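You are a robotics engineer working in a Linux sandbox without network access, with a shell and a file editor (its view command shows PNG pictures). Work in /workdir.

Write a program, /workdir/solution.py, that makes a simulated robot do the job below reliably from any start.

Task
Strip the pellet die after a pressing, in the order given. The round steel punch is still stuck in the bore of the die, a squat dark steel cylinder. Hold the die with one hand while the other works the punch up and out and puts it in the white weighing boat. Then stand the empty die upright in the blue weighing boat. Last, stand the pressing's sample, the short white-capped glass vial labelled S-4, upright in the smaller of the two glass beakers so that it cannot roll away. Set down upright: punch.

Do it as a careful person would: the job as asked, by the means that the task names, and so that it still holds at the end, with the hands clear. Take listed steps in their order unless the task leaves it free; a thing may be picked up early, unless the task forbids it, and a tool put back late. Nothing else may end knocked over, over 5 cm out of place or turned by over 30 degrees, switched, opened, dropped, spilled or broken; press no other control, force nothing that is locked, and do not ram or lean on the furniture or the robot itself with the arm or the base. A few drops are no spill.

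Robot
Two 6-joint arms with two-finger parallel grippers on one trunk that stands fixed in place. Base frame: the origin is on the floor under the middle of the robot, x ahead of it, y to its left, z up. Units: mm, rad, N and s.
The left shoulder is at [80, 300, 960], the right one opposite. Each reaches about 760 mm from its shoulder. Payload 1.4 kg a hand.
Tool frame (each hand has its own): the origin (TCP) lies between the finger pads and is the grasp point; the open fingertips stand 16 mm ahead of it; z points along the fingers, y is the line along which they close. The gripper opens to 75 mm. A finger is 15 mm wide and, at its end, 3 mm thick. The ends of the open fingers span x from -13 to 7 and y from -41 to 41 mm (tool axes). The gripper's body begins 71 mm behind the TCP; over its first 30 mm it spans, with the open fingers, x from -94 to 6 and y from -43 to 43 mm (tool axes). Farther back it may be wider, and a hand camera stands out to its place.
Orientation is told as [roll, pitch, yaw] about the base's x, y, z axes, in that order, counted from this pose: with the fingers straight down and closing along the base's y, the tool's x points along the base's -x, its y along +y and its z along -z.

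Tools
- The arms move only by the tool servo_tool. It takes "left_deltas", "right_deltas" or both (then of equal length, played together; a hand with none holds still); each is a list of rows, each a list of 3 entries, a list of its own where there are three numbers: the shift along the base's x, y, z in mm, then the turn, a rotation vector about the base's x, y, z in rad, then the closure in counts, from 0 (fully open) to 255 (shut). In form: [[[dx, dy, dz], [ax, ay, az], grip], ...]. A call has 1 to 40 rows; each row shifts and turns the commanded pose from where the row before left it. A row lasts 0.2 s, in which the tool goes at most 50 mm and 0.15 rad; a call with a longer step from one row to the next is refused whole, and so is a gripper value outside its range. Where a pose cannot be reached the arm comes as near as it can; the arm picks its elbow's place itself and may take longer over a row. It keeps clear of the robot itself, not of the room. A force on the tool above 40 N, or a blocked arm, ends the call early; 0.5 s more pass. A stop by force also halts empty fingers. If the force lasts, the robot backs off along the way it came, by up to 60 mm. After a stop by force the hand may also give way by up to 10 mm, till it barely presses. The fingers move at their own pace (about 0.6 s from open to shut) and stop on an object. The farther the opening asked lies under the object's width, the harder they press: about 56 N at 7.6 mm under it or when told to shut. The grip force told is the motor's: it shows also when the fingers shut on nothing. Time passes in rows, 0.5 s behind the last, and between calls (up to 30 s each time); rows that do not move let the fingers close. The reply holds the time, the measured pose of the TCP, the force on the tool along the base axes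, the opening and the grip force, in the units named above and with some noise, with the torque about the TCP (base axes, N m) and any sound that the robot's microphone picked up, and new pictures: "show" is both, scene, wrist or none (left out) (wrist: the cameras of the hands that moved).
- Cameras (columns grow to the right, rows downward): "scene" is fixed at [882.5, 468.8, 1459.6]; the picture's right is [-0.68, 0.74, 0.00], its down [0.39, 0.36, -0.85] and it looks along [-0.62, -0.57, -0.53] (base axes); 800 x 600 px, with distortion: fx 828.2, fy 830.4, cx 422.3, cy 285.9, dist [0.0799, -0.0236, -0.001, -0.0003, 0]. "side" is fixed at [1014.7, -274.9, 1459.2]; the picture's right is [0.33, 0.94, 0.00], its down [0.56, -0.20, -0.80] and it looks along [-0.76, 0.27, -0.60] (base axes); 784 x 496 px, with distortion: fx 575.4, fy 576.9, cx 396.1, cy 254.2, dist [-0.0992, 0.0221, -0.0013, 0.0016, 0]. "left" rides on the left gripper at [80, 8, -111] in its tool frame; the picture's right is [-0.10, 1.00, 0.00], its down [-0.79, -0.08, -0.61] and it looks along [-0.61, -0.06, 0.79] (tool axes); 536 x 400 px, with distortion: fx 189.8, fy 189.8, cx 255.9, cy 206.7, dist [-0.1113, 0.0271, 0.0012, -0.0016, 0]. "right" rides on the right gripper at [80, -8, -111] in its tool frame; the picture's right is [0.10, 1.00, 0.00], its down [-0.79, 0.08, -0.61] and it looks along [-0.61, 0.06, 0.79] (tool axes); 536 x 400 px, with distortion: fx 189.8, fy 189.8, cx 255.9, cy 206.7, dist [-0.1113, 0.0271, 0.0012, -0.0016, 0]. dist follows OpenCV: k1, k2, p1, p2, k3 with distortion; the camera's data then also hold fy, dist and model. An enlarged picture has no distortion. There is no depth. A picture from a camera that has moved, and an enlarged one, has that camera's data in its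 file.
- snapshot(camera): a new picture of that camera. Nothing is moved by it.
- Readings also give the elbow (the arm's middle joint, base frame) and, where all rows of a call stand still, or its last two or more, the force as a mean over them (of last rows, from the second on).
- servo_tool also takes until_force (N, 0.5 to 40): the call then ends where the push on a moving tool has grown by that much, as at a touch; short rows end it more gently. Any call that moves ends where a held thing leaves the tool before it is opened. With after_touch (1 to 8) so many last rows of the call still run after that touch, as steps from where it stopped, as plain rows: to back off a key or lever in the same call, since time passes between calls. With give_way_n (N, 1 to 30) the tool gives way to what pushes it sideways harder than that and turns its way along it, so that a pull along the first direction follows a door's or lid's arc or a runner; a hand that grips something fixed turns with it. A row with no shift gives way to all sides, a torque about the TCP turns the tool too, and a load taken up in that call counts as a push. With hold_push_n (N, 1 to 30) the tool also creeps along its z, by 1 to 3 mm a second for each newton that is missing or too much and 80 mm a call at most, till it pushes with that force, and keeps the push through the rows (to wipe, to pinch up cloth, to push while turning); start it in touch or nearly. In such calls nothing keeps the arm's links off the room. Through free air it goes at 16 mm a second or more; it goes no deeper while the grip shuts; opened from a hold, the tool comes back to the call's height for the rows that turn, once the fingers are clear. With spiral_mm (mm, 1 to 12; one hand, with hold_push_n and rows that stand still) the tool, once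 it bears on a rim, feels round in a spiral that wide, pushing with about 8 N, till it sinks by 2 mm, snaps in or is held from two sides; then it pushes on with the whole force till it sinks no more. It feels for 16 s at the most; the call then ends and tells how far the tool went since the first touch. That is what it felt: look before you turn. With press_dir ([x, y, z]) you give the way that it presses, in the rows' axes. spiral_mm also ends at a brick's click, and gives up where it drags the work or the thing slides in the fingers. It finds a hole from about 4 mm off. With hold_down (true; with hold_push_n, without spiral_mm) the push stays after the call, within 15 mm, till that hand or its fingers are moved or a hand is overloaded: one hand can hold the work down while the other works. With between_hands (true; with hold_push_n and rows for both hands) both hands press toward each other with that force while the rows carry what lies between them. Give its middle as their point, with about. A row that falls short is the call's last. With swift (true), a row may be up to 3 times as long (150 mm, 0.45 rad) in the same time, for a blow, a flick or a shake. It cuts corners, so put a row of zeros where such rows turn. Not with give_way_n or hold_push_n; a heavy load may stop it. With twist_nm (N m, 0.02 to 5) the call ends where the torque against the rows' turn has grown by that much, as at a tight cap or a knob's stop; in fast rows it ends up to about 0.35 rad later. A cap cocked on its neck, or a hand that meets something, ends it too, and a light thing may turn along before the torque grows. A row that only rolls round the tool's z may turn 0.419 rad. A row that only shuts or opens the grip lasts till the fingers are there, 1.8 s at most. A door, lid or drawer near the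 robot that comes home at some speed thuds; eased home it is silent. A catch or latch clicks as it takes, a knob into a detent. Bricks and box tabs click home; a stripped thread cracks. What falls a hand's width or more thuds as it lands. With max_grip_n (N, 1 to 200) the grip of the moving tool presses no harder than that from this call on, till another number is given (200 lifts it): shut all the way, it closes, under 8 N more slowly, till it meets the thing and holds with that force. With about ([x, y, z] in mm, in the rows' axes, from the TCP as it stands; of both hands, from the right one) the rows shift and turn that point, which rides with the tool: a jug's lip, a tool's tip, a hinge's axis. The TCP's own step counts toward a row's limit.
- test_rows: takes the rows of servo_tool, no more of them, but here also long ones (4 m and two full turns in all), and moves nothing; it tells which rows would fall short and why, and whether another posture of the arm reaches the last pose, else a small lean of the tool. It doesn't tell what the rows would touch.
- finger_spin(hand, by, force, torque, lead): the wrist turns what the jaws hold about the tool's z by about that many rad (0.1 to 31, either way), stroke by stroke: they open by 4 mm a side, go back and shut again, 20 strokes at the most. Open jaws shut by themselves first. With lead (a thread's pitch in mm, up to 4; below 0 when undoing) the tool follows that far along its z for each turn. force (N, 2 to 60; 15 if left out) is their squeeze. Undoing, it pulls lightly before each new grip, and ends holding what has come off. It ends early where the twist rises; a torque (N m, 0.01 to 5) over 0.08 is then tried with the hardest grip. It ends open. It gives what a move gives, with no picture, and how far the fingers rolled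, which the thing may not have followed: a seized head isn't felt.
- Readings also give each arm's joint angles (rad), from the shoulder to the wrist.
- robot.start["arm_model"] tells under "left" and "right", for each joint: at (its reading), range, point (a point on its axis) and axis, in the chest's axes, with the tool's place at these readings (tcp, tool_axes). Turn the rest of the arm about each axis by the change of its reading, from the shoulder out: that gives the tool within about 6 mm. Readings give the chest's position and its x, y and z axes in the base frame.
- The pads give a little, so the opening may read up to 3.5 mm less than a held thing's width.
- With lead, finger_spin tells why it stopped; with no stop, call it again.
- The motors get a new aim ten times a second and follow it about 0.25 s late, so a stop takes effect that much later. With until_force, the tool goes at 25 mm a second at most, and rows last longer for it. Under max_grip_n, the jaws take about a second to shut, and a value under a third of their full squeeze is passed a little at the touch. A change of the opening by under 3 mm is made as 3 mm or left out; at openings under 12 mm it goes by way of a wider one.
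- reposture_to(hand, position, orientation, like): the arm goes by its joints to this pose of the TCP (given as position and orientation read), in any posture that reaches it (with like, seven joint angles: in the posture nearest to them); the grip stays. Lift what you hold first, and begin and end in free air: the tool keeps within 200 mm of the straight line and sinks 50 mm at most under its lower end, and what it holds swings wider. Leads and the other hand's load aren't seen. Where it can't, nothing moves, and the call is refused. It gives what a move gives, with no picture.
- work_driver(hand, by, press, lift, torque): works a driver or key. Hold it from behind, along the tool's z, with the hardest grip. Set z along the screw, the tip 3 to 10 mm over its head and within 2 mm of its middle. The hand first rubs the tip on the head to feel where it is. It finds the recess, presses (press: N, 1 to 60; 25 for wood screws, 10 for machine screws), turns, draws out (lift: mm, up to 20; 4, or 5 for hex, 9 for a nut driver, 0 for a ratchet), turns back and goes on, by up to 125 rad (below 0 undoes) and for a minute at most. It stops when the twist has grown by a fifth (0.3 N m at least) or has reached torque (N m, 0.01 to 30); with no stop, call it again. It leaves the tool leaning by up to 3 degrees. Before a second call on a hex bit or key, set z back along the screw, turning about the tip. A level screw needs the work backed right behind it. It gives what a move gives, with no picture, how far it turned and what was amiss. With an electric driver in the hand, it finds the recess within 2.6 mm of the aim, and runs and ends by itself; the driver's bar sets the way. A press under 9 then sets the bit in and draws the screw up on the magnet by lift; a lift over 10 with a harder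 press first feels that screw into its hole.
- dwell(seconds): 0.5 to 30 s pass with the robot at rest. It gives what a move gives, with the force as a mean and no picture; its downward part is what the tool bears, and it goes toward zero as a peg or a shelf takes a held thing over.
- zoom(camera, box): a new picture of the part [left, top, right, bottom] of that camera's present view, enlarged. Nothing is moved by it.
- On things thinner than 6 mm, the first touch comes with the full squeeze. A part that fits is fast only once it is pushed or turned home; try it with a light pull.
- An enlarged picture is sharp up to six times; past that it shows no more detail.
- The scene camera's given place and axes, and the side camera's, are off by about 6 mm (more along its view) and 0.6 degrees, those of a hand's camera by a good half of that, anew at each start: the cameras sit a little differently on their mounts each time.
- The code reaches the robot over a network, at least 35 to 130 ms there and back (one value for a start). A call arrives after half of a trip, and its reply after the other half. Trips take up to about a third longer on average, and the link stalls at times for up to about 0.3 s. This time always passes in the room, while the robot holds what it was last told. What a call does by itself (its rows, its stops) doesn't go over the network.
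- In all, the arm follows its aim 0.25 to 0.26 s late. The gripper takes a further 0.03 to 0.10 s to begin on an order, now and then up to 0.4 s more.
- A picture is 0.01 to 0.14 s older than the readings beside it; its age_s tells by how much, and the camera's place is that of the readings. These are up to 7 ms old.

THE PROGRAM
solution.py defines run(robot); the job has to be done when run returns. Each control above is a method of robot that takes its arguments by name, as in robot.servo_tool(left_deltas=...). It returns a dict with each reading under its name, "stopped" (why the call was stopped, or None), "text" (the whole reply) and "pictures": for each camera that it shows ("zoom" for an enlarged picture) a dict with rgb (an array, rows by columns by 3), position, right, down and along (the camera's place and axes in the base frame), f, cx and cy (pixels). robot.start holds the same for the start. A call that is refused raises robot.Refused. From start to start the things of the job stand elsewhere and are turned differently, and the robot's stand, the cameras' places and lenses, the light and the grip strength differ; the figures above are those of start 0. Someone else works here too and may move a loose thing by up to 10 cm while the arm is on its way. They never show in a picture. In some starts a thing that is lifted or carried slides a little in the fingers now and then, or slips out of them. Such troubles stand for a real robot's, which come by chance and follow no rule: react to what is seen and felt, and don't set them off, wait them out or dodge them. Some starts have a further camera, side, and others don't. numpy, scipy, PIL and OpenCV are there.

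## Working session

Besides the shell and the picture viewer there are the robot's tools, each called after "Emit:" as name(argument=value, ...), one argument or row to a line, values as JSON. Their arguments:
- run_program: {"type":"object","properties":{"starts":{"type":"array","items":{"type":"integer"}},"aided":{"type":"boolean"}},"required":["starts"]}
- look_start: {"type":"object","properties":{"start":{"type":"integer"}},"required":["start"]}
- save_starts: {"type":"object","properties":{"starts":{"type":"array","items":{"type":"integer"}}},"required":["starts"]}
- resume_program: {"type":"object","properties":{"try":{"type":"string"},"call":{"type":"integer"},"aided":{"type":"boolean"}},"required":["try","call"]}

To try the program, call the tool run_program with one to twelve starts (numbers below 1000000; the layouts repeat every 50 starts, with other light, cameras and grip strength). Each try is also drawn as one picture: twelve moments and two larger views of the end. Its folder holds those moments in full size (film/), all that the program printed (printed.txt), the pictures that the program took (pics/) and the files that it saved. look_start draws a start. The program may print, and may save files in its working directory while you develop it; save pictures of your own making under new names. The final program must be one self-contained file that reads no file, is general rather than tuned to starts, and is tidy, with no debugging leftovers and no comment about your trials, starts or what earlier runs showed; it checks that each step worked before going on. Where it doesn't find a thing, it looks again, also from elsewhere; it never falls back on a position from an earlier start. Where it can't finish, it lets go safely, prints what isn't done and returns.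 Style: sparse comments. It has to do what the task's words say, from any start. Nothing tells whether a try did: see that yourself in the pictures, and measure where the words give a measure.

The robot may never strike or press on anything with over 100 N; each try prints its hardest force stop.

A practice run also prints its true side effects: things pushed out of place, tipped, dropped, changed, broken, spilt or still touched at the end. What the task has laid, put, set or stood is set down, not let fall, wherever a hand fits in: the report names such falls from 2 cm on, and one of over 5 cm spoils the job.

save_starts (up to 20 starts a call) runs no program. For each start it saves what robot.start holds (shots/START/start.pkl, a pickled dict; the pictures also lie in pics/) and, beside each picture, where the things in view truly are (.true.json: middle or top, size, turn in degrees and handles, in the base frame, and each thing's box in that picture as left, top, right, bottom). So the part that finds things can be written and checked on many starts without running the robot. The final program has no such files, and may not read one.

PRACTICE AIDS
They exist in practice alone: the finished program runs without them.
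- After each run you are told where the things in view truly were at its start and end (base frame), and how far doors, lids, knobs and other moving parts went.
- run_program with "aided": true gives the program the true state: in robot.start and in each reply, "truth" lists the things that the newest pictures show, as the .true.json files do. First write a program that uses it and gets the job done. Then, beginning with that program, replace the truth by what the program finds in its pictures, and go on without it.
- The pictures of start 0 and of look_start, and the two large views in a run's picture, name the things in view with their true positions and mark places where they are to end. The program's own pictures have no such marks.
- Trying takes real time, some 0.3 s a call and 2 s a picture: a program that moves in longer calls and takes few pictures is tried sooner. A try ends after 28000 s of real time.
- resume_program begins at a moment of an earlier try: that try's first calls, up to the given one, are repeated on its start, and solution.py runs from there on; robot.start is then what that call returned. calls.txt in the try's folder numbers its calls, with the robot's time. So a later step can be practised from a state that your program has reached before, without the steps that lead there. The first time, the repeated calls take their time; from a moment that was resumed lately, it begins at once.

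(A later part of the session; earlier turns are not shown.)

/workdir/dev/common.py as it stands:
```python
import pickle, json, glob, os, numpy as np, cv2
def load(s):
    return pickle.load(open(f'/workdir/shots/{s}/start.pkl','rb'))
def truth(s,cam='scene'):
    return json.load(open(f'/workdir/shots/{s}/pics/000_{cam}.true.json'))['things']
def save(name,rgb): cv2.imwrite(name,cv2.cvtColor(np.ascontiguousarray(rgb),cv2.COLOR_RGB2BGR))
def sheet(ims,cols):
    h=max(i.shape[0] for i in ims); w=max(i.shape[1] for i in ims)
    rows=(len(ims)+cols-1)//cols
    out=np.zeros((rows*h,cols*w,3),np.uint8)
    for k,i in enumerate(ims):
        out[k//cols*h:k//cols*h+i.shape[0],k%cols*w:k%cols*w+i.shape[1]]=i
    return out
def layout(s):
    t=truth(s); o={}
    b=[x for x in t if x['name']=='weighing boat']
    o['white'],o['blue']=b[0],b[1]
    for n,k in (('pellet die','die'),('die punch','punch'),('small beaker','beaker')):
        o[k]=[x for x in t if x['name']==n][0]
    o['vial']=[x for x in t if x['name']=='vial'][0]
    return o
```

```bash
cd /workdir; sed -n 720,1310p dev/main.py | head -300
```

```text
                    trouble = f"the {hand.held.name} left the fingers"
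                    hand.held.pose, hand.held.dropped = Pose(on_bench(hand.cargo.pos)), True
                    hand.release()
            if trouble:
                for hand in rows:
                    hand.aim, hand.load = hand.read, 0.0
                raise Setback(trouble)

    def move(self, paths, step=30.0, within=None):
        """Follow the paths, then correct until each hand is within that many mm of its last pose."""
        for _ in range(6):
            self.play({hand: hand.rows(path, step) for hand, path in paths.items()})
            paths = {hand: path[-1:] for hand, path in paths.items() if within and distance(hand.pose, path[-1], 70) > within}
            if not paths:
                return
        for hand, path in paths.items():
            if distance(hand.pose, path[-1], 70) > 4 + 2 * within:
                raise Setback(f"the {hand.name} hand doesn't get to its place")

    def grip(self, hand, opening, force=200):
        hand.opening = opening
        self.play({hand: hand.rows()}, max_grip_n=force)

    def obstacles(self, *but):
        carried = [hand.held for hand in self.hands if hand.carrying]
        return [thing.obstacle for thing in self.things if thing.pose and thing not in carried and thing not in but]

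    def route(self, hand, goal, margin, start=None):
        """A way just high enough over all that stands about, to the goal or above it. Cargo is carried low."""
        start = start or hand.pose
        path = [start] + between(start, goal, 25)
        if hand.carrying:
            path = [Pose(np.r_[pos[:2], goal.pos[2] - apart(pos, goal.pos) / 2], rot) for pos, rot in path]
        spheres, obstacles, needs = hand.spheres(), self.obstacles(), []
        for pose in path:
            x, y, z, r = placed(spheres, pose).T
            floor = np.full_like(z, BENCH)
            for middle, radius, top in obstacles:
                over = np.hypot(x - middle[0], y - middle[1]) < radius + r + margin
                floor[over] = np.maximum(floor[over], top)
            needs.append(pose.pos[2] + (floor + 0.7 * margin + r - z).max())
        return [Pose(np.r_[pos[:2], max(pos[2], *needs[max(k - 1, 0):k + 2])], rot) for k, (pos, rot) in enumerate(path)]

    def park(self, hand):
        if hand.pose.pos[2] < BENCH + 80:
            self.move({hand: [shifted(hand.pose, up=45)]}, 12)
        if distance(hand.pose, hand.home, 70) > 40:
            self.move({hand: self.route(hand, hand.home, 35)}, 45)

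    # Looking

    def placed_view(self, camera, picture=None):
        if isinstance(camera, Hand):
            return camera.view(picture)
        view = View(picture or self.fixed[camera])
        view.eye[2] += self.sag[camera]
        return view

    def picture(self, camera, point=None, radius=None):
        name = camera.name if isinstance(camera, Hand) else camera
        if point is None:
            return self.placed_view(camera, self.robot.snapshot(camera=name)["pictures"][name])
        box = self.placed_view(camera).box(point, radius)
        return self.placed_view(camera, self.robot.zoom(camera=name, box=box)["pictures"]["zoom"])

    def covers(self, camera, point):
        view = self.placed_view(camera)
        return view.shows(view.project(point))

    def calibrate(self, hand):
        """Find where the hand's camera sits by its view of the open fingers."""
        best = 0.5
        for lean in (40, 25, 55, 15):
            self.move({hand: [Pose(hand.home.pos, attitude(0, lean))]})
            view = self.picture(hand, hand.pose.pos, 50)
            seen = search(view, OpenFingers(), hand.pose, [5, 5, 5, 0.003, 0.003, 0.003], 10, np.arange(-15, 16, 3))
            if seen.score > best:
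                best, hand.mount = seen.score, hand.mount + hand.pose.rot.T @ (hand.pose.pos - seen.pos)
            if best > 0.68:
                return

    def resting(self, view, thing, seen):
        """The sighting slid along the line of sight until the thing rests on the die, in a vessel or on the bench."""
        if seen.score < LIKELY or not thing.coloured_like(view, seen):
            return None
        rot = tipped(bearing_of(seen.rot), tilt(seen.rot)) if thing.lift and tilt(seen.rot) >= UPRIGHT else np.eye(3)
        ray = middle_of(thing.shape, seen) - view.eye
        over_foot = middle_of(thing.shape, Pose(from_foot(thing.shape, rot), rot))[2]
        floors = [(self.die.pos[2] + DIE_TOP, self.die)] if thing is self.punch and ray[2] + view.eye[2] > BENCH + 48 else []
        floors += [(BENCH + thing.seat, vessel) for vessel in self.vessels if vessel.pose]
        for floor, base in floors + [(BENCH, None)]:
            foot = view.eye + ray * (floor + over_foot - view.eye[2]) / ray[2] - over_foot * UP
            if base and apart(foot, base.pos) < 28:
                break
        if thing in (self.punch, self.vial) and base is not self.die and apart(foot, self.die.obstacle.middle) < 28:
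            return None
        return Sighting(foot + from_foot(thing.shape, rot), rot, seen.score)

    def inspect(self, camera, thing, guess, reach):
        """A close look for the thing in about the pose guessed."""
        middle = middle_of(thing.shape, guess)
        if not self.covers(camera, middle):
            return None
        view = self.picture(camera, middle, 45 + reach)
        if isinstance(camera, Hand):
            seen = search(view, thing.shape, guess, HAND_SPREAD, reach, np.linspace(-30, 30, 5))
        else:
            seen = search(view, thing.shape, guess, LOOSE_SPREAD if thing.lift else FIXED_SPREAD, reach)
            if thing.shape is BOAT and seen.score > 0.72:
                self.sag[camera] += 0.6 * (BENCH - seen.pos[2])
        return self.resting(view, thing, seen)

    def study(self, camera, thing, guess):
        """A close look round the place guessed for the thing in any posture."""
        spots = [on_bench(middle_of(thing.shape, guess))]
        if not thing.lift or not self.covers(camera, spots[0] + 20 * UP):
            return None
        if thing is self.punch and apart(spots[0], self.die.pos) < 45:
            spots.append(self.die.pos + DIE_TOP * UP)
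        view = self.picture(camera, spots[-1] + 20 * UP, 60 + 20 * len(spots))
        return next(filter(None, (self.resting(view, thing, fit) for fit in any_posture(view, thing.shape, spots))), None)

    def hunt(self, camera, thing, area):
        """Close looks at the likeliest places in that area; a thing that was handled may have fallen over."""
        view = self.picture(camera)
        guesses = [guess for guess in scan(view, thing.shape, area, 0, 7) if thing.coloured_like(view, guess)]
        if not (thing.lift and thing.pose):
            yield from (self.inspect(camera, thing, guess, 12) for guess in guesses)
            return
        studied = []
        for guess in sorted(guesses + scan(view, thing.shape, area, LYING, 10), key=lambda guess: -guess.score):
            spot = middle_of(thing.shape, guess)
            if len(studied) < 5 and all(apart(spot, other) > 35 for other in studied):
                studied.append(spot)
                yield self.study(camera, thing, guess)

    def from_above(self, hand, spot, height, looks):
        """The best of those looks, taken with the hand that high over the spot."""
        heading = np.degrees(np.arctan2(spot[1] - 300 * hand.side, spot[0] - 60))
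        poses = [Pose(on_bench([min(spot[0], 570), spot[1]], height), attitude(heading, lean)) for lean in (5, 15, 30)]
        self.move({hand: self.route(hand, next((p for p in poses if hand.ease(p) > 0.2), poses[-1]), 35)}, 45)
        seen = best_of(looks, SURE)
        self.park(hand)
        return seen

    def rounds_of_looks(self, thing, wide):
        """From where the thing was last seen to the whole bench; for a thing not seen yet, all in one round."""
        area = around(thing.pos, 300) if thing.pose else AREA
        afar = chain.from_iterable(self.hunt(camera, thing, area) for camera in self.fixed)
        by_hand = (self.from_above(hand, [x, 150 * hand.side], 170, self.hunt(hand, thing, area))
                   for x in (400, 520) for hand in self.hands)
        if not thing.pose:
            return [chain(afar, by_hand)]
        there = chain((self.inspect(camera, thing, thing.pose, 20) for camera in self.fixed),
                      (self.study(camera, thing, thing.pose) for camera in self.fixed))
        near = chain.from_iterable(self.hunt(camera, thing, around(thing.pos, 140)) for camera in self.fixed)
        return [there, near, afar, by_hand] if wide else [there, near]

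    def plausible(self, thing, seen):
        """Whether the sighting tells nothing that would call for a second look."""
        if seen.score > SURE or not (thing.lift and thing.pose):
            return True
        return not thing.dropped and tilt(seen.rot) < UPRIGHT and apart(seen.pos, thing.pos) < 25

    def locate(self, thing, wide=True):
        best = None
        for k, looks in enumerate(self.rounds_of_looks(thing, wide)):
            seen = best_of(looks, FAIR if k == 0 and thing.pose and not thing.dropped else SURE)
            settled = seen and self.plausible(thing, seen)
            if seen and not settled:
                hand = self.left if seen.pos[1] > 0 else self.right
                second = map(self.study, [hand], [thing], [seen])
                seen = best_of([seen, self.from_above(hand, middle_of(thing.shape, seen), 120, second)])
            best = best_of([best, seen])
            if settled or best and best.score > FAIR:
                break
        if not best or best.score < FAIR and thing.pose and apart(best.pos, thing.pos) > 70:
            return False
        self.footings += [] if thing.pose else [best.pos[:2]]
        thing.pose = Pose(best.pos, best.rot)
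        return True

    def look_for_punch_in_die(self):
        """Give the die the shape that fits it best: empty, or with the punch drawn some way out."""
        shapes = [DIE] + [loaded_die(rise) for rise in range(0, 37, 3)]
        scores = np.zeros(len(shapes))
        for camera in self.fixed:
            view = self.picture(camera, self.die.pos + 45 * self.die.pose.rot[:, 2], 70)
            body = search(view, DIE, self.die.pose, FIXED_SPREAD, 20)
            scores += [refine(view, shape, body, body, FIXED_SPREAD / 2).score for shape in shapes]
        self.die.shape = shapes[scores.argmax()]

    def take_stock(self):
        """Find everything anew. A boat that isn't found lying flat may be tipped by what rests on its rim."""
        in_doubt = self.punch.pose and apart(self.punch.pos, self.die.pos) < 45
        self.pinning = []
        for thing in self.things:
            if in_doubt and thing in (self.die, self.punch):
                self.look_for_punch_in_die()
            if thing is self.punch and self.die.shape is not DIE:
                thing.pose, thing.dropped = None, False
                continue
            loads = [load for load, _ in self.chores if thing in self.vessels and load.is_in(thing, 65)]
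            if not self.locate(thing, wide=not loads):
                if not loads:
                    raise Impasse(f"the {thing.name} isn't to be seen")
                self.pinning += loads if thing.shape is BOAT else []

    def sight(self, hand, thing, where, reach):
        """The thing's pose as this hand's camera has it; None if it isn't near the pose expected."""
        view = self.picture(hand, middle_of(thing.shape, where), 45 + reach)
        if hand.held:
            view.hide(placed(hand.held.shape.hull, hand.cargo)[:, :3])
        seen = search(view, thing.shape, where, HAND_SPREAD, reach, np.linspace(-0.6, 0.6, 5) * reach)
        seen = best_depth(view, thing.shape, seen, where)
        enough = LIKELY if tilt(where.rot) < UPRIGHT else 0.38
        if seen.score < enough or not thing.coloured_like(view, seen) or tilt(where.rot.T @ seen.rot) > 12:
            return None
        return hand.learn(seen, where) if apart(seen.pos, where.pos) < reach + 5 else None

    def check_hold(self, hand):
        """Measure anew how the cargo sits in the fingers."""
        cargo, hold = hand.cargo, hand.hold
        shape = LABELLED_VIAL if hand.held is self.vial else hand.held.shape
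        view = self.picture(hand, middle_of(shape, cargo), 48)
        view.eye, view.axes = hand.eye + hand.mount, hand.eye_axes
        seen = refine(view, shape, hold, hold, HELD_SPREAD / [8, 1, 8, 1, 12, 1], 1.5)
        swings = [turn([0, a, 0]) @ hold.rot for a in np.arange(-0.3, 0.31, 0.1)]
        slid = search(view, shape, hold, HELD_SPREAD, 15, (-8, 0, 8), swings)
        if slid.score > seen.score + 0.07:
            seen = slid
        if seen.score > 0.35:
            hand.hold = Pose(seen.pos, seen.rot)

    # Choosing poses

    def rating(self, hand, poses, opening, obstacles):
        """At most 1; above 0 where all the poses are in reach and the hand is clear of everything."""
        ease = 1.0
        for pose in poses:
            ease = min(ease, hand.ease(pose))
            if ease <= 0:
                return ease - 2
        spheres, other = np.vstack([placed(hand_spheres(round(opening)), pose) for pose in poses]), self.other(hand)
        gap = min(clearance(spheres, obstacles), gap_between(spheres, placed(other.spheres(), other.pose)) - 15)
        over_bench = (spheres[:, 2] - spheres[:, 3]).min() - BENCH
        wrist = joints_for(hand.side, poses[0])[4:]
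        return min(ease, gap / 25, (over_bench - 2) / 4) - 0.03 * np.abs(wrist).sum()

    def stations(self, grasp):
        """The poses from which the hand looks on its way to the grasp, and the grasp."""
        top = grasp.pos[2] - BENCH
        back = np.interp(lean_of(grasp.rot), [-40, 15, 34, 55], [-0.3, 0.3, 0.3, 1])
        return [shifted(grasp, 60 * back, max(50, 120 - top)), shifted(grasp, 25 * back, max(30, 80 - top)),
                shifted(grasp, 12 * back, 10), grasp]

    def pick_rating(self, hand, where, grip, heading, lean, obstacles):
        missed = sum(hand is by and apart(where.pos, pos) < 15 and abs(heading - at) < 20 for by, pos, at in self.misses)
        poses = self.stations(grip.pose(where, heading, lean))[::-1]
        rating = self.rating(hand, poses, grip.opening, obstacles)
        return min(rating, rating * 0.7 ** missed) - 0.1 * missed

    def place_rating(self, hand, pose, thing, obstacles, rim):
        return self.rating(hand, [pose, shifted(pose, up=rim + 12)], 2 * thing.shape.radius + 10, obstacles)

    def plan_transfer(self, thing, grip, spots, vessel=None, hands=None):
        """How well, and with which hand, heading and lean, the thing is best taken to one of those spots."""
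        beside = self.obstacles(thing, *(v for v in self.vessels if thing.is_in(v)))
        there, rim = self.obstacles(thing, vessel), vessel.shape.height if vessel else 0
        headings = (np.degrees(bearing_of(thing.pose.rot)) + np.arange(0, 360, 10)) % 360 - 180
        options = []
        for lean in grip.leans:
            hold = grip.hold(lean)
            landings = [landing(thing.shape, hold, spot, h, grip is thing.laying) for spot in spots for h in HEADINGS[::2]]
            for hand in hands or self.hands:
                pick, heading = max((self.pick_rating(hand, thing.pose, grip, h, lean, beside), h) for h in headings)
                place = max((self.place_rating(hand, pose, thing, there, rim) for pose in landings if pick > -1), default=-2)
                rating = min(pick, place, 0.75) + 0.02 * (pick + place)
                options.append((rating - 0.012 * (abs(lean) - grip.leans[0]) * thing.upright, rating, hand.name, heading, lean))
        _, rating, name, heading, lean = max(options)
        return Plan(rating, grip, getattr(self, name), heading, lean)

    def plan_landing(self, hand, spot, vessel=None, lying=False):
        """How well, and at which heading, the hand can put its cargo there; what is laid has to be easy to stand up."""
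        thing, obstacles, options = hand.held, self.obstacles(vessel), []
        for heading in HEADINGS[::4] if lying else HEADINGS:
            pose = hand.landing(spot, heading, lying)
            swing = np.linalg.norm(turn_of(pose.rot @ hand.pose.rot.T))
            rating = self.place_rating(hand, pose, thing, obstacles, vessel.shape.height if vessel else 0)
            if lying and rating > 0:
                thing.pose = Pose(pose.pos + pose.rot @ hand.hold.pos, pose.rot @ hand.hold.rot)
                righting = self.plan_transfer(thing, thing.righting, self.handy_spots(hand, thing)[::2], hands=[hand])
                rating = min(rating, max(righting.rating, righting.rating / 20))
            if swing < 2.6:
                options.append((rating - 0.02 * swing, heading))
        return max(options, default=(-2, 0))

    def plan_pull(self, spot, puller):
        """How well the hands fit round the die at that spot; the holder's heading and the puller's."""
        obstacles, choices = self.obstacles(self.die), []
```

```bash
cd /workdir; sed -n 1020,1310p dev/main.py
```

```text
        for hand, grip in ((self.other(puller), HOLD_DIE), (puller, PULL_PUNCH)):
            options = [(self.pick_rating(hand, Pose(spot), grip, h, grip.leans[0], obstacles), h)
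                       for h in HEADINGS[HEADINGS * hand.side <= -30]]
            choices.append(options)
        pairs = [(min(a, b, (45 - skew) / 25) - 0.002 * skew, h, k)
                 for a, h in choices[0] for b, k in choices[1] for skew in [abs(abs(h - k) - 180)]]
        return max(pairs)

    def free_spots(self, thing, near):
        """Clear places in the part of the bench that things first stood on, the near and the well inside first."""
        front = min(x for x, _ in self.footings) + 25
        known = cv2.convexHull(np.array(self.footings + [(front, y) for _, y in self.footings], np.float32))
        obstacles = self.obstacles(thing)

        def inside(spot):
            return min(cv2.pointPolygonTest(known, tuple(spot[:2]), True), 20)

        spots = [on_bench(near[:2] + [x, y]) for x in range(-240, 241, 20) for y in range(-240, 241, 20)]
        spots = [spot for spot in spots if inside(spot) > -25
                 and all(apart(spot, middle) > thing.shape.radius + radius + 25 for middle, radius, _ in obstacles)]
        return sorted(spots, key=lambda spot: apart(spot, near) - 2 * inside(spot))

    def handy_spots(self, hand, thing):
        """A few clear places, from beside the thing to where this hand turns most freely."""
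        middle = hand.cargo.pos[:2] if hand.carrying else thing.obstacle.middle
        lists = [self.free_spots(thing, middle + share * (hand.home.pos[:2] - middle)) for share in (0, 0.4, 0.8)]
        return [spot for spots in lists for spot in spots[:13:12]]

    # Handling

    def approach(self, hand, thing, grip, heading, lean, where, stages):
        """Go through those stations, looking at each; returns the thing's pose as this hand sees it."""
        self.misses.append((hand, thing.pos, heading))
        for stage in stages:
            station = self.stations(grip.pose(where, heading, lean))[stage]
            if stage == 0:
                hand.opening = grip.opening
                path = self.route(hand, station, 35)
            elif stage == 1:
                path = [shifted(station, up=hand.pose.pos[2] - station.pos[2]), station]
            else:
                path = [station]
            self.move({hand: path}, (45, 20, 12, 6)[stage], within=(6, 3, 2.5, 1.3)[stage])
            if stage < 3:
                where = self.sight(hand, thing, where, (33, 12, 6)[stage])
                if where is None:
                    raise Setback(f"the {thing.name} isn't where it was")
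        self.misses.pop()
        return where

    def close_on(self, hand, thing, grip, where):
        self.grip(hand, 0, grip.force)
        if abs(hand.width - grip.width + 1) > 4:
            self.grip(hand, grip.opening)
            raise Setback(f"the fingers missed the {thing.name}")
        hand.take(thing, where)

    def pick(self, thing, plan):
        """Lift the thing as planned; returns the hand that carries it."""
        rating, grip, hand, heading, lean = plan
        if rating < (-0.3 if grip is thing.lift else -0.65):
            raise Impasse(f"no hand has room and reach to move the {thing.name}")
        where = self.approach(hand, thing, grip, heading, lean, thing.pose, range(4))
        bias, grasp = hand.bias, hand.pose
        self.close_on(hand, thing, grip, where)
        hand.carrying = True
        self.move({hand: [shifted(grasp, up=14)]}, 7, within=3)
        hand.load = float(np.clip(hand.bearing(bias), 0, 9))
        self.check_hold(hand)
        return hand

    def set_down(self, hand, pose, gap):
        """Lower the cargo until it bears on what is under it, and let go."""
        self.move({hand: [shifted(pose, up=5)]}, 8, within=1.3)
        self.play({hand: hand.rows([shifted(pose, up=-1)], 1.5, load=-0.6)})
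        above = hand.pose.pos[2] - pose.pos[2]
        if above > 7:
            raise Setback(f"the {hand.held.name} doesn't go all the way down")
        hand.held.pose, hand.held.dropped = Pose(hand.cargo.pos - above * UP, pose.rot @ hand.hold.rot), False
        self.let_go(hand, gap)

    def let_go(self, hand, gap):
        """Open and rise. Fingers that wedge against a wall would lift it, so they shut and try again higher up."""
        here, opening, force = hand.pose, min(hand.width + gap, OPEN), hand.held.lift.force
        hand.release()
        self.grip(hand, opening)
        for rise in (2.5, 5, 7.5, 10):
            if hand.width > opening - 0.8:
                break
            self.grip(hand, 0, force)
            self.move({hand: [shifted(here, up=rise)]}, 3, within=1)
            self.grip(hand, opening)
        hand.load = 0.0
        self.move({hand: [shifted(here, up=50)]}, 12)

    def pose_in(self, hand, vessel, spot, heading, height):
        """The hand's pose with its cargo that high over the spot; in the beaker the fingers have to fit in as well."""
        pose = hand.landing(on_bench(spot, height), heading)
        if vessel is not self.beaker:
            return pose
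        lean, tips = lean_of(pose.rot), pose.pos + pose.rot @ FINGERTIP
        past = (tips - spot) @ forward(pose.rot)
        too_deep = BENCH + BEAKER.height - (18.5 - 0.2 * lean) - tips[2]
        return shifted(pose, -np.clip(0.48 * (lean - 14.5) - past, 0, 8), max(too_deep, 0))

    def sight_vessel(self, hand, vessel):
        """Carry the cargo low to the vessel's side; returns the vessel's pose and the heading for it."""
        for attempt in range(4):
            rating, heading = self.plan_landing(hand, on_bench(vessel.pos, hand.held.seat), vessel)
            if rating < -0.3:
                raise Setback(f"the {hand.name} hand doesn't get at the {vessel.name}")
            low = hand.landing(on_bench(vessel.pos, 34 if vessel.shape is BOAT else 15), heading)
            looks = [shifted(low, back, 0, side * aside) for back, aside in ((25, 70), (60, 55)) for side in (1, -1)]
            routes = [self.route(hand, look, 18) for look in looks if hand.ease(look) > 0.1]
            routes.sort(key=lambda route: 2 * route[-1].pos[2] + apart(route[-1].pos, hand.pose.pos))
            routes.append(self.route(hand, low, 18))
            self.move({hand: routes[min(attempt % 2, len(routes) - 1)]}, 25)
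            where = self.sight(hand, vessel, vessel.pose, 30)
            if where:
                return where, heading
            if not self.locate(vessel, wide=False):
                break
        raise Setback(f"the {vessel.name} isn't where it was")

    def put(self, hand, vessel):
        """Stand the cargo in the vessel."""
        vessel.pose, heading = self.sight_vessel(hand, vessel)
        self.check_hold(hand)
        over = self.pose_in(hand, vessel, vessel.pos, heading, vessel.shape.height + 8)
        self.move({hand: self.route(hand, over, 11) + [over]}, 18, within=4)
        if vessel is self.beaker:
            self.move({hand: [self.pose_in(hand, vessel, vessel.pos, heading, 22)]}, 14, within=2)
        where = self.sight(hand, vessel, vessel.pose, 10)
        if where is None:
            raise Setback(f"the {vessel.name} isn't where it was")
        vessel.pose = where
        self.check_hold(hand)
        self.set_down(hand, self.pose_in(hand, vessel, where.pos, heading, hand.held.seat), 3.5 if vessel is self.beaker else 13)

    def put_aside(self, hand, spots):
        """Put the cargo on one of those spots, else back where it was; what is held crosswise is laid."""
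        lying, options = tilt(DOWN @ hand.hold.rot) > 68, []
        for spot in spots:
            options.append((*self.plan_landing(hand, spot, lying=lying), spot))
            if options[-1][0] > 0.4:
                break
        rating, heading, spot = max(options, key=lambda option: option[0], default=(-1, 0, None))

        def goal():
            return hand.landing(spot, heading, lying) if rating > -0.3 else hand.taken_at

        over = shifted(goal(), up=15)
        self.move({hand: self.route(hand, over, 20) + [over]}, 25, within=3)
        self.check_hold(hand)
        self.set_down(hand, goal(), 13)

    def pull(self, puller, bias, length):
        """Draw the punch straight up while the other hand presses the die to the bench."""
        holder = self.other(puller)
        start, steady, steady_bias = puller.pose, holder.pose, holder.bias
        force, rise = PUNCH_WEIGHT, 0.0
        for stroke in range(40):
            twist = turn(UP * 0.06 * (-1) ** stroke * (force > 2 * PUNCH_WEIGHT))
            axis = start.pos + start.rot @ puller.hold.pos
            goal = Pose(axis + twist @ (start.pos - axis) + (rise + 7) * UP, twist @ start.rot)
            puller.load = force
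            self.play({puller: puller.rows([goal], 3, bias=bias),
                       holder: holder.rows([steady], load=-force - 1, bias=steady_bias)})
            gained = puller.pose.pos[2] - start.pos[2] - rise
            rise += gained
            if rise > length:
                return
            force = np.clip(force + np.clip(1 - gained / 5, -1, 1), PUNCH_WEIGHT, 25)
        raise Setback("the punch won't come out")

    # The steps of the job

    def roomier_spot(self, puller, rating):
        """A place for the die where both hands get at it better, if there is one."""
        best, found = rating + 0.15, None
        for spot in self.free_spots(self.die, self.die.pos)[:150]:
            rating = self.plan_pull(spot, puller)[0] - apart(spot, self.die.pos) / 2000
            if rating > best:
                best, found = rating, spot
            if best > 0.75:
                break
        return found

    def strip(self):
        die = self.die
        puller = self.left if self.white.pos[1] > die.pos[1] else self.right
        holder = self.other(puller)
        rating, hold_heading, pull_heading = self.plan_pull(die.pos, puller)
        spot = self.roomier_spot(puller, rating) if rating < 0.45 else None
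        if spot is not None:
            self.put_aside(self.pick(die, self.plan_transfer(die, die.lift, [spot])), [spot])
            return
        if rating < 0:
            raise Impasse("the hands don't fit round the die")
        rise = die.shape.height - PUNCH.height - PUNCH_SEAT
        head = PULL_PUNCH._replace(height=PULL_PUNCH.height + rise)
        hold = holder, die, HOLD_DIE, hold_heading, HOLD_DIE.leans[0]
        held_at = self.approach(*hold, die.pose, (0, 1))
        pulled_at = self.approach(puller, die, head, pull_heading, head.leans[0], die.pose, range(4))
        bias = puller.bias
        self.close_on(puller, self.punch, head, Pose(pulled_at.pos + (PUNCH_SEAT + rise) * UP))
        self.close_on(holder, die, HOLD_DIE, self.approach(*hold, held_at, (2, 3)))
        out = shifted(puller.pose, up=50 - rise)
        self.punch.pose = die.pose
        self.pull(puller, bias, 42 - rise)
        die.shape, puller.carrying, puller.load = DIE, True, PUNCH_WEIGHT
        self.move({puller: [out] + self.route(puller, shifted(out, 85, -46), 12, out)}, 20)
        self.put(puller, self.white)

    def set_upright(self, thing):
        """Stand the thing on a free place; if no hand can do that from how it lies, lay it down anew."""
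        if thing.is_in(self.beaker):
            raise Impasse(f"the {thing.name} leans in the beaker, where the fingers don't get at it")
        plans = []
        for grip in (thing.righting, thing.laying):
            plans += [self.plan_transfer(thing, grip, self.handy_spots(hand, thing), hands=[hand]) for hand in self.hands]
            plan = max(plans, key=lambda plan: plan.rating)
            if plan.rating > 0 or thing.upright:
                break
        spots = self.handy_spots(plan.hand, thing)
        self.put_aside(self.pick(thing, plan), spots)

    def advance(self, thing, vessel):
        stuck = self.die.shape is not DIE
        thing = self.pinning[0] if self.pinning else self.die if stuck else thing
        if self.pinning or not thing.upright:
            self.set_upright(thing)
        elif stuck:
            self.strip()
        else:
            plan = self.plan_transfer(thing, thing.lift, [on_bench(vessel.pos, thing.seat)], vessel)
            self.put(self.pick(thing, plan), vessel)

    def clear_hands(self):
        """Set down what is carried, let go and draw back."""
        for hand in sorted(self.hands, key=lambda hand: (hand.carrying, -hand.pose.pos[2])):
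            if hand.carrying:
                self.put_aside(hand, self.handy_spots(hand, hand.held))
            elif hand.held:
                self.play({hand: hand.rows([hand.pose], load=0.0)})
                self.let_go(hand, 22)
            self.park(hand)

    def left_to_do(self):
        return [(thing, vessel) for thing, vessel in self.chores
                if not (thing.is_in(vessel) and thing.upright) or thing in self.pinning
                or thing.dropped and vessel.shape is BOAT]

    def work(self):
        self.move({hand: [shifted(hand.pose, up=100), hand.home] for hand in self.hands}, 45)
        for hand in self.hands:
            self.calibrate(hand)
        for _ in range(ROUNDS):
            try:
                self.clear_hands()
                self.take_stock()
                if not self.left_to_do():
                    return
                self.advance(*self.left_to_do()[0])
            except Setback as setback:
                print(f"Setback: {setback}.")
        raise Impasse("too many setbacks")

    def give_up(self):
        """Draw back; what finds no better place is lowered where it is."""
        for attempt in range(3):
            try:
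                for hand in self.hands:
                    if hand.carrying and attempt:
                        self.move({hand: [shifted(hand.pose, up=BENCH - hand.cargo.pos[2])]}, 8)
                        self.let_go(hand, 13)
                self.clear_hands()
                return
            except Setback as setback:
                print(f"Setback: {setback}.")


def run(robot):
    job = Job(robot)
    try:
        job.work()
        print("Done: the punch, the die and the vial stand in their places.")
    except (Impasse, Setback, robot.Refused) as reason:
        job.give_up()
        undone = ", ".join(f"{thing.name} into the {vessel.name}" for thing, vessel in job.left_to_do())
        print(f"Stopped because {reason}. Not done: {undone or 'the last check'}.")
```

```bash
cd /workdir; cat lg; cat dev/wrap.py; ./lg2 019_start206 | tail -60 | head -50; ls runs/019_start206
```

```text
#!/bin/bash
# compact log view
cd /workdir/runs; for d in "$@"; do echo "== $d"; grep -vE ' at (left|right)|locate .* = True|> park|grip |calibrate|OpenFingers|look\[|held\[|> let_go|> set_down|weigh|> advance|> pick|> pull|> strip|dq ' $d/log.txt | sed 's/= None//; s/  */ /g' | cut -c1-230; done
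import sys, pickle, time, traceback, functools
import main
from main import *
from common import save, sheet
np.set_printoptions(precision=1,suppress=True,linewidth=200)
LOG=open('log.txt','w'); IMS=[]; S=dict(clock=0,truth=None,ctx='',n=0); REC=[]
def P(*a): print('%5.1f #%d'%(S['clock'],S['n']),*a,file=LOG,flush=True)
def overlay(view,shape,s,text):
    im=(255*(view.rgb/255.)**.75).astype(np.uint8)
    local,_=shape.outline(s.rot.T@(view.eye-s.pos),pitch=2.5)
    for u in view.project(s.pos+local@s.rot.T): cv2.circle(im,(int(round(u[0])),int(round(u[1]))),1,(255,0,0),-1)
    im=cv2.resize(im,(400,300),interpolation=cv2.INTER_AREA)
    cv2.putText(im,text,(4,16),0,0.5,(255,255,0),2); return im
def shape_name(shape):
    for k in ('DIE','PUNCH','VIAL','BEAKER','BOAT','LABELLED_VIAL'):
        if shape is getattr(main,k): return k
    return type(shape).__name__ if not isinstance(shape,Lathe) else 'LOADED%d'%(shape.height-59)
_search=main.search
def search(view,shape,prior,spread,reach,*a,**k):
    s=_search(view,shape,prior,spread,reach,*a,**k); name=shape_name(shape)
    kind='held' if spread is main.HELD_SPREAD else 'look'
    P(f'  {kind}[{len(IMS)}]',S['cam'],name,'%.2f'%s.score,s.pos,'d',s.pos-prior.pos,'tilt %.1f'%tilt(s.rot),truth_of(name,s))
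    IMS.append(overlay(view,shape,s,f'{len(IMS)} {S["cam"]} {kind} {name} {s.score:.2f}'))
    REC.append(dict(name=name,kind=kind,cam=S['cam'],jpg=cv2.imencode('.png',view.rgb)[1],geo=(view.eye,view.axes,view.focal,view.centre),prior=tuple(prior),reach=reach,s=tuple(s),truth=S['truth']))
    S['best']=s
    return s
main.search=search
_bd=main.best_depth
def best_depth(view,shape,seen,prior):
    s=_bd(view,shape,seen,prior)
    if np.linalg.norm(s.pos-seen.pos)>1.5: P('  DEPTH',shape_name(shape),'%.2f -> %.2f'%(seen.score,s.score),s.pos-seen.pos)
    return s
main.best_depth=best_depth
def truth_of(name,s):
    key={'DIE':'pellet die','PUNCH':'die punch','VIAL':'vial','LABELLED_VIAL':'vial','BEAKER':'small beaker','BOAT':'weighing boat'}.get(name,'pellet die' if name[:4]=='LOAD' else None)
    c=[t for t in S['truth'] or [] if t['name']==key]
    if not c: return ''
    t=min(c,key=lambda t:apart(t['centre'],s.pos)); return f"| true {np.array(t['centre'])} tilt {t.get('tilt')}"
class Spy:
    def __init__(s,robot): s.r=robot; s.start=robot.start; s.Refused=robot.Refused
    def __getattr__(s,k):
        f=getattr(s.r,k)
        def call(**a):
            t=time.time(); r=f(**a); S['n']+=1; S[k]=S.get(k,0)+time.time()-t; S['r']=r
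            if r.get('clock'): S['clock']=r['clock']
            if 'camera' in a: S['cam']=a['camera']; S['truth']=r.get('truth')
            if r.get('stopped'): P('STOPPED',r['stopped'])
            if k=='servo_tool' and 'sound' in r['text'].lower(): P('TEXT',[l for l in r['text'].split('\n') if 'sound' in l.lower()])
            return r
        return call
def show(v):
    if isinstance(v,(Hand,Thing)): return v.name
    if isinstance(v,Grip): return 'g%g'%v.height
    if isinstance(v,Sighting): return f'{v.pos} axis {v.rot[:,2].round(2).tolist()} {v.score:.2f}'
    if isinstance(v,Pose): return str(v.pos)
    if isinstance(v,float): return '%.2f'%v
    if isinstance(v,(tuple,list)): return '('+' '.join(map(show,v))+')'
    return str(v)
def trace(name,before=False,after=None):
    f=getattr(Job,name,None)
    if f is None: return
    def g(self,*a,**k):
        if before: P('>',name,*[show(x) for x in a if isinstance(x,(Hand,Thing,Plan,Pose,float,int))])
        try: r=f(self,*a,**k)
        except (Setback,Impasse) as e:
            if before: P('!',name,e)
            raise
        if not before and sys._getframe(1).f_code.co_name!='plan_landing': P(name,*map(show,a),'=',show(r),after(self,*a) if after else '')
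        return r
    setattr(Job,name,g)
for n in ('put_aside','strip','advance','pick','put','pull','let_go','park','set_down','set_upright','give_up','from_above'): trace(n,True)
trace('take_stock',after=lambda j:' | '.join(f'{t.name} {t.pos}'+('' if t.upright else ' TILT %d'%tilt(t.pose.rot)) for t in j.things if t.pose))
trace('look_for_punch_in_die',after=lambda j:shape_name(j.die.shape))
for n in ('locate','plan_transfer','roomier_spot'): trace(n)
trace('grip',after=lambda j,h,*a:f'width {h.width} force {S["r"][h.name+"_gripper_force"]}')
trace('weigh',after=lambda j,h,*a:f'load {h.load:.1f}')
trace('calibrate',after=lambda j,h:h.mount)
trace('check_hold',after=lambda j,h:f'hold {h.hold.pos} swing {np.degrees(np.arctan2(h.hold.rot[0,2],-h.hold.rot[2,2])):.1f} side {np.degrees(h.hold.rot[1,2]):.1f} w {h.width}')
_move=Job.move
def move(self,paths,step=30.0,within=None):
    n=S['n']; S['hist']=[]
    try: _move(self,paths,step,within)
    finally:
      for h,p in paths.items():
        e=h.pose.pos-p[-1].pos
        if np.linalg.norm(e)>(within*1.5 if within else 15):
            P('  MOVE off',h.name,e,'calls',S['n']-n,'q',np.degrees(h.read))
            qt=h.reading_at(p[-1])
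            for x in S['hist'][-6:]: P('      dq',(x[h][0]-qt)*1000,'lag',(x[h][1]-x[h][0])*1000,x[h][2])
Job.move=move
_play=Job.play
def play(self,rows,**o):
    _play(self,rows,**o); S.setdefault('hist',[]).append({h:(h.read,h.aim,S['r'][h.name+'_force']) for h in self.hands})
    if S.get('verbose') or sys._getframe(1).f_code.co_name in('pull','put','set_down','grip'): P('   at',*[f'{h.name} {h.pose.pos} tilt {180-tilt(h.pose.rot):.1f} load {h.load:.1f}' for h in rows])
Job.play=play
_approach=Job.approach
def approach(self,hand,thing,grip,heading,lean,where,stages):
    P('> approach',hand.name,thing.name,'%d %d'%(heading,lean),list(stages)); r=_approach(self,hand,thing,grip,heading,lean,where,stages)
    if 3 in stages: P('  arrived',hand.pose.pos-grip.pose(r,heading,lean).pos,'shift',hand.shift,'err',np.degrees(hand.error))
    return r
Job.approach=approach
_resting=Job.resting
def resting(self,view,thing,seen):
    if sys._getframe(1).f_code.co_name=='<genexpr>' and S.get('studied') is not view and (_resting(self,view,thing,seen) or seen.score<LIKELY):
        S['studied']=view
        IMS.append(overlay(view,thing.shape,seen,f'{len(IMS)} {S["cam"]} study {thing.name} {seen.score:.2f}')); P(f'  study[{len(IMS)-1}]',S['cam'],thing.name,show(seen),truth_of(shape_name(thing.shape),seen))
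    return _resting(self,view,thing,seen)
Job.resting=resting
try: import faults; faults.install(S,P)
except ImportError: pass
def run(robot):
    t=time.time(); import os; P('cwd',os.getcwd())
    try: main.run(Spy(robot))
    finally:
        P('end; real',round(time.time()-t),{k:round(S.get(k,0)) for k in ('servo_tool','zoom','snapshot')})
        for k in range(0,len(IMS),20): cv2.imwrite(f'looks{k//20}.jpg',cv2.cvtColor(sheet(IMS[k:k+20],5),cv2.COLOR_RGB2BGR))
        pickle.dump(REC,open('rec.pkl','wb'))
368.3 #335 > approach right vial -32 60 [0, 1, 2, 3]
372.4 #337 DEPTH VIAL 0.13 -> 0.14 [0.6 1.1 2.2]
372.4 #337 ! pick the vial isn't where it was
375.2 #345 study[172] scene vial [ 437.7 -252.3 867.8] axis [0.34, 0.54, 0.77] 0.58 | true [ 436. -254. 874.] tilt 94
375.2 #345 > from_above right 120
380.4 #347 study[173] right vial [ 443.7 -206.5 883.8] axis [-0.0, -1.0, 0.03] 0.49 | true [ 436. -254. 874.] tilt 94
383.8 #349 stock B[607.3 -55.9] W[521.6 193.7] die [607.1 -56.5 867. ] | vial [ 437.7 -252.4 867.8] TILT 39 | punch [517.3 195.7 863. ]
383.8 #349 > set_upright vial
383.8 #349 plan_transfer vial g38   = (-2.53 g38 left -82.43 55) 
383.8 #349 plan_transfer vial g38   = (0.61 g38 right -12.43 60) 
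383.8 #349 > approach right vial -12 60 [0, 1, 2, 3]
387.4 #351 ! pick the vial isn't where it was
390.1 #357 > from_above right 120
393.9 #359 study[181] right vial [ 444.5 -205.4 883.5] axis [0.0, -1.0, 0.02] 0.50 | true [ 436. -254. 874.] tilt 94
397.5 #361 stock B[607.3 -55.9] W[521.6 193.7] die [607.1 -56.5 867. ] | vial [ 438. -252.3 867.7] TILT 39 | punch [517.3 195.6 863. ]
397.5 #361 > set_upright vial
397.5 #361 plan_transfer vial g38   = (-2.52 g38 left -82.02 55) 
397.5 #361 plan_transfer vial g38   = (0.61 g38 right 57.98 55) 
397.5 #361 > approach right vial 57 55 [0, 1, 2, 3]
402.1 #363 DEPTH VIAL 0.14 -> 0.14 [ 4.5 5.2 -5.8]
402.1 #363 ! pick the vial isn't where it was
405.6 #371 study[190] scene vial [ 437.3 -252.9 867. ] axis [0.35, 0.54, 0.77] 0.56 | true [ 436. -254. 874.] tilt 94
405.6 #371 > from_above right 120
411.0 #373 study[191] right vial [ 437.7 -207.6 892.6] axis [0.16, -0.94, -0.3] 0.43 | true [ 436. -254. 874.] tilt 94
414.7 #375 stock B[607.3 -55.9] W[521.6 193.7] die [607.1 -56.5 867. ] | vial [ 437.5 -252.4 867.8] TILT 39 | punch [517.3 195.6 863. ]
414.7 #375 > set_upright vial
414.7 #375 plan_transfer vial g38   = (-2.53 g38 left -82.68 55) 
414.7 #375 plan_transfer vial g38   = (0.39 g38 right -112.68 -50) 
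414.7 #375 > approach right vial -112 -50 [0, 1, 2, 3]
421.5 #377 DEPTH VIAL 0.18 -> 0.18 [ 0.1 0.9 -1.2]
421.5 #377 ! pick the vial isn't where it was
426.9 #385 study[200] scene vial [ 437.3 -252.7 867.4] axis [0.35, 0.54, 0.77] 0.58 | true [ 436. -254. 874.] tilt 94
426.9 #385 > from_above right 120
432.4 #387 study[201] right vial [ 438.3 -207. 893.5] axis [0.15, -0.95, -0.27] 0.43 | true [ 436. -254. 874.] tilt 94
436.4 #389 stock B[607.3 -55.9] W[521.6 193.7] die [607.1 -56.5 867. ] | vial [ 437.5 -252.4 867.8] TILT 40 | punch [517.3 195.6 863. ]
436.4 #389 > set_upright vial
436.4 #389 plan_transfer vial g38   = (-2.53 g38 left -82.68 55) 
436.4 #389 plan_transfer vial g38   = (0.31 g38 right 17.32 40) 
436.4 #389 > approach right vial 17 40 [0, 1, 2, 3]
440.4 #391 ! pick the vial isn't where it was
443.2 #399 study[210] scene vial [ 437.5 -252.6 867.5] axis [0.35, 0.54, 0.77] 0.58 | true [ 436. -254. 874.] tilt 94
443.2 #399 > from_above right 120
447.6 #401 study[211] right vial [ 439.7 -205.5 891.7] axis [0.09, -0.98, -0.19] 0.43 | true [ 436. -254. 874.] tilt 94
450.8 #403 stock B[607.3 -55.9] W[521.6 193.7] die [607.1 -56.5 867. ] | vial [ 437.6 -252.4 867.8] TILT 39 | punch [517.3 195.7 863. ]
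450.8 #403 > set_upright vial
450.8 #403 plan_transfer vial g38   = (-2.53 g38 left -82.54 55) 
450.8 #403 plan_transfer vial g38   = (0.31 g38 right 37.46 60) 
450.8 #403 > approach right vial 37 60 [0, 1, 2, 3]
454.4 #405 ! pick the vial isn't where it was
457.2 #413 study[220] scene vial [ 437.3 -252.8 867.2] axis [0.35, 0.54, 0.77] 0.58 | true [ 436. -254. 874.] tilt 94
calls.txt
film
film.png
log.txt
looks0.jpg
looks1.jpg
looks10.jpg
looks11.jpg
looks2.jpg
looks3.jpg
looks4.jpg
looks5.jpg
looks6.jpg
looks7.jpg
looks8.jpg
looks9.jpg
pics
printed.txt
rec.pkl
solution.py
```

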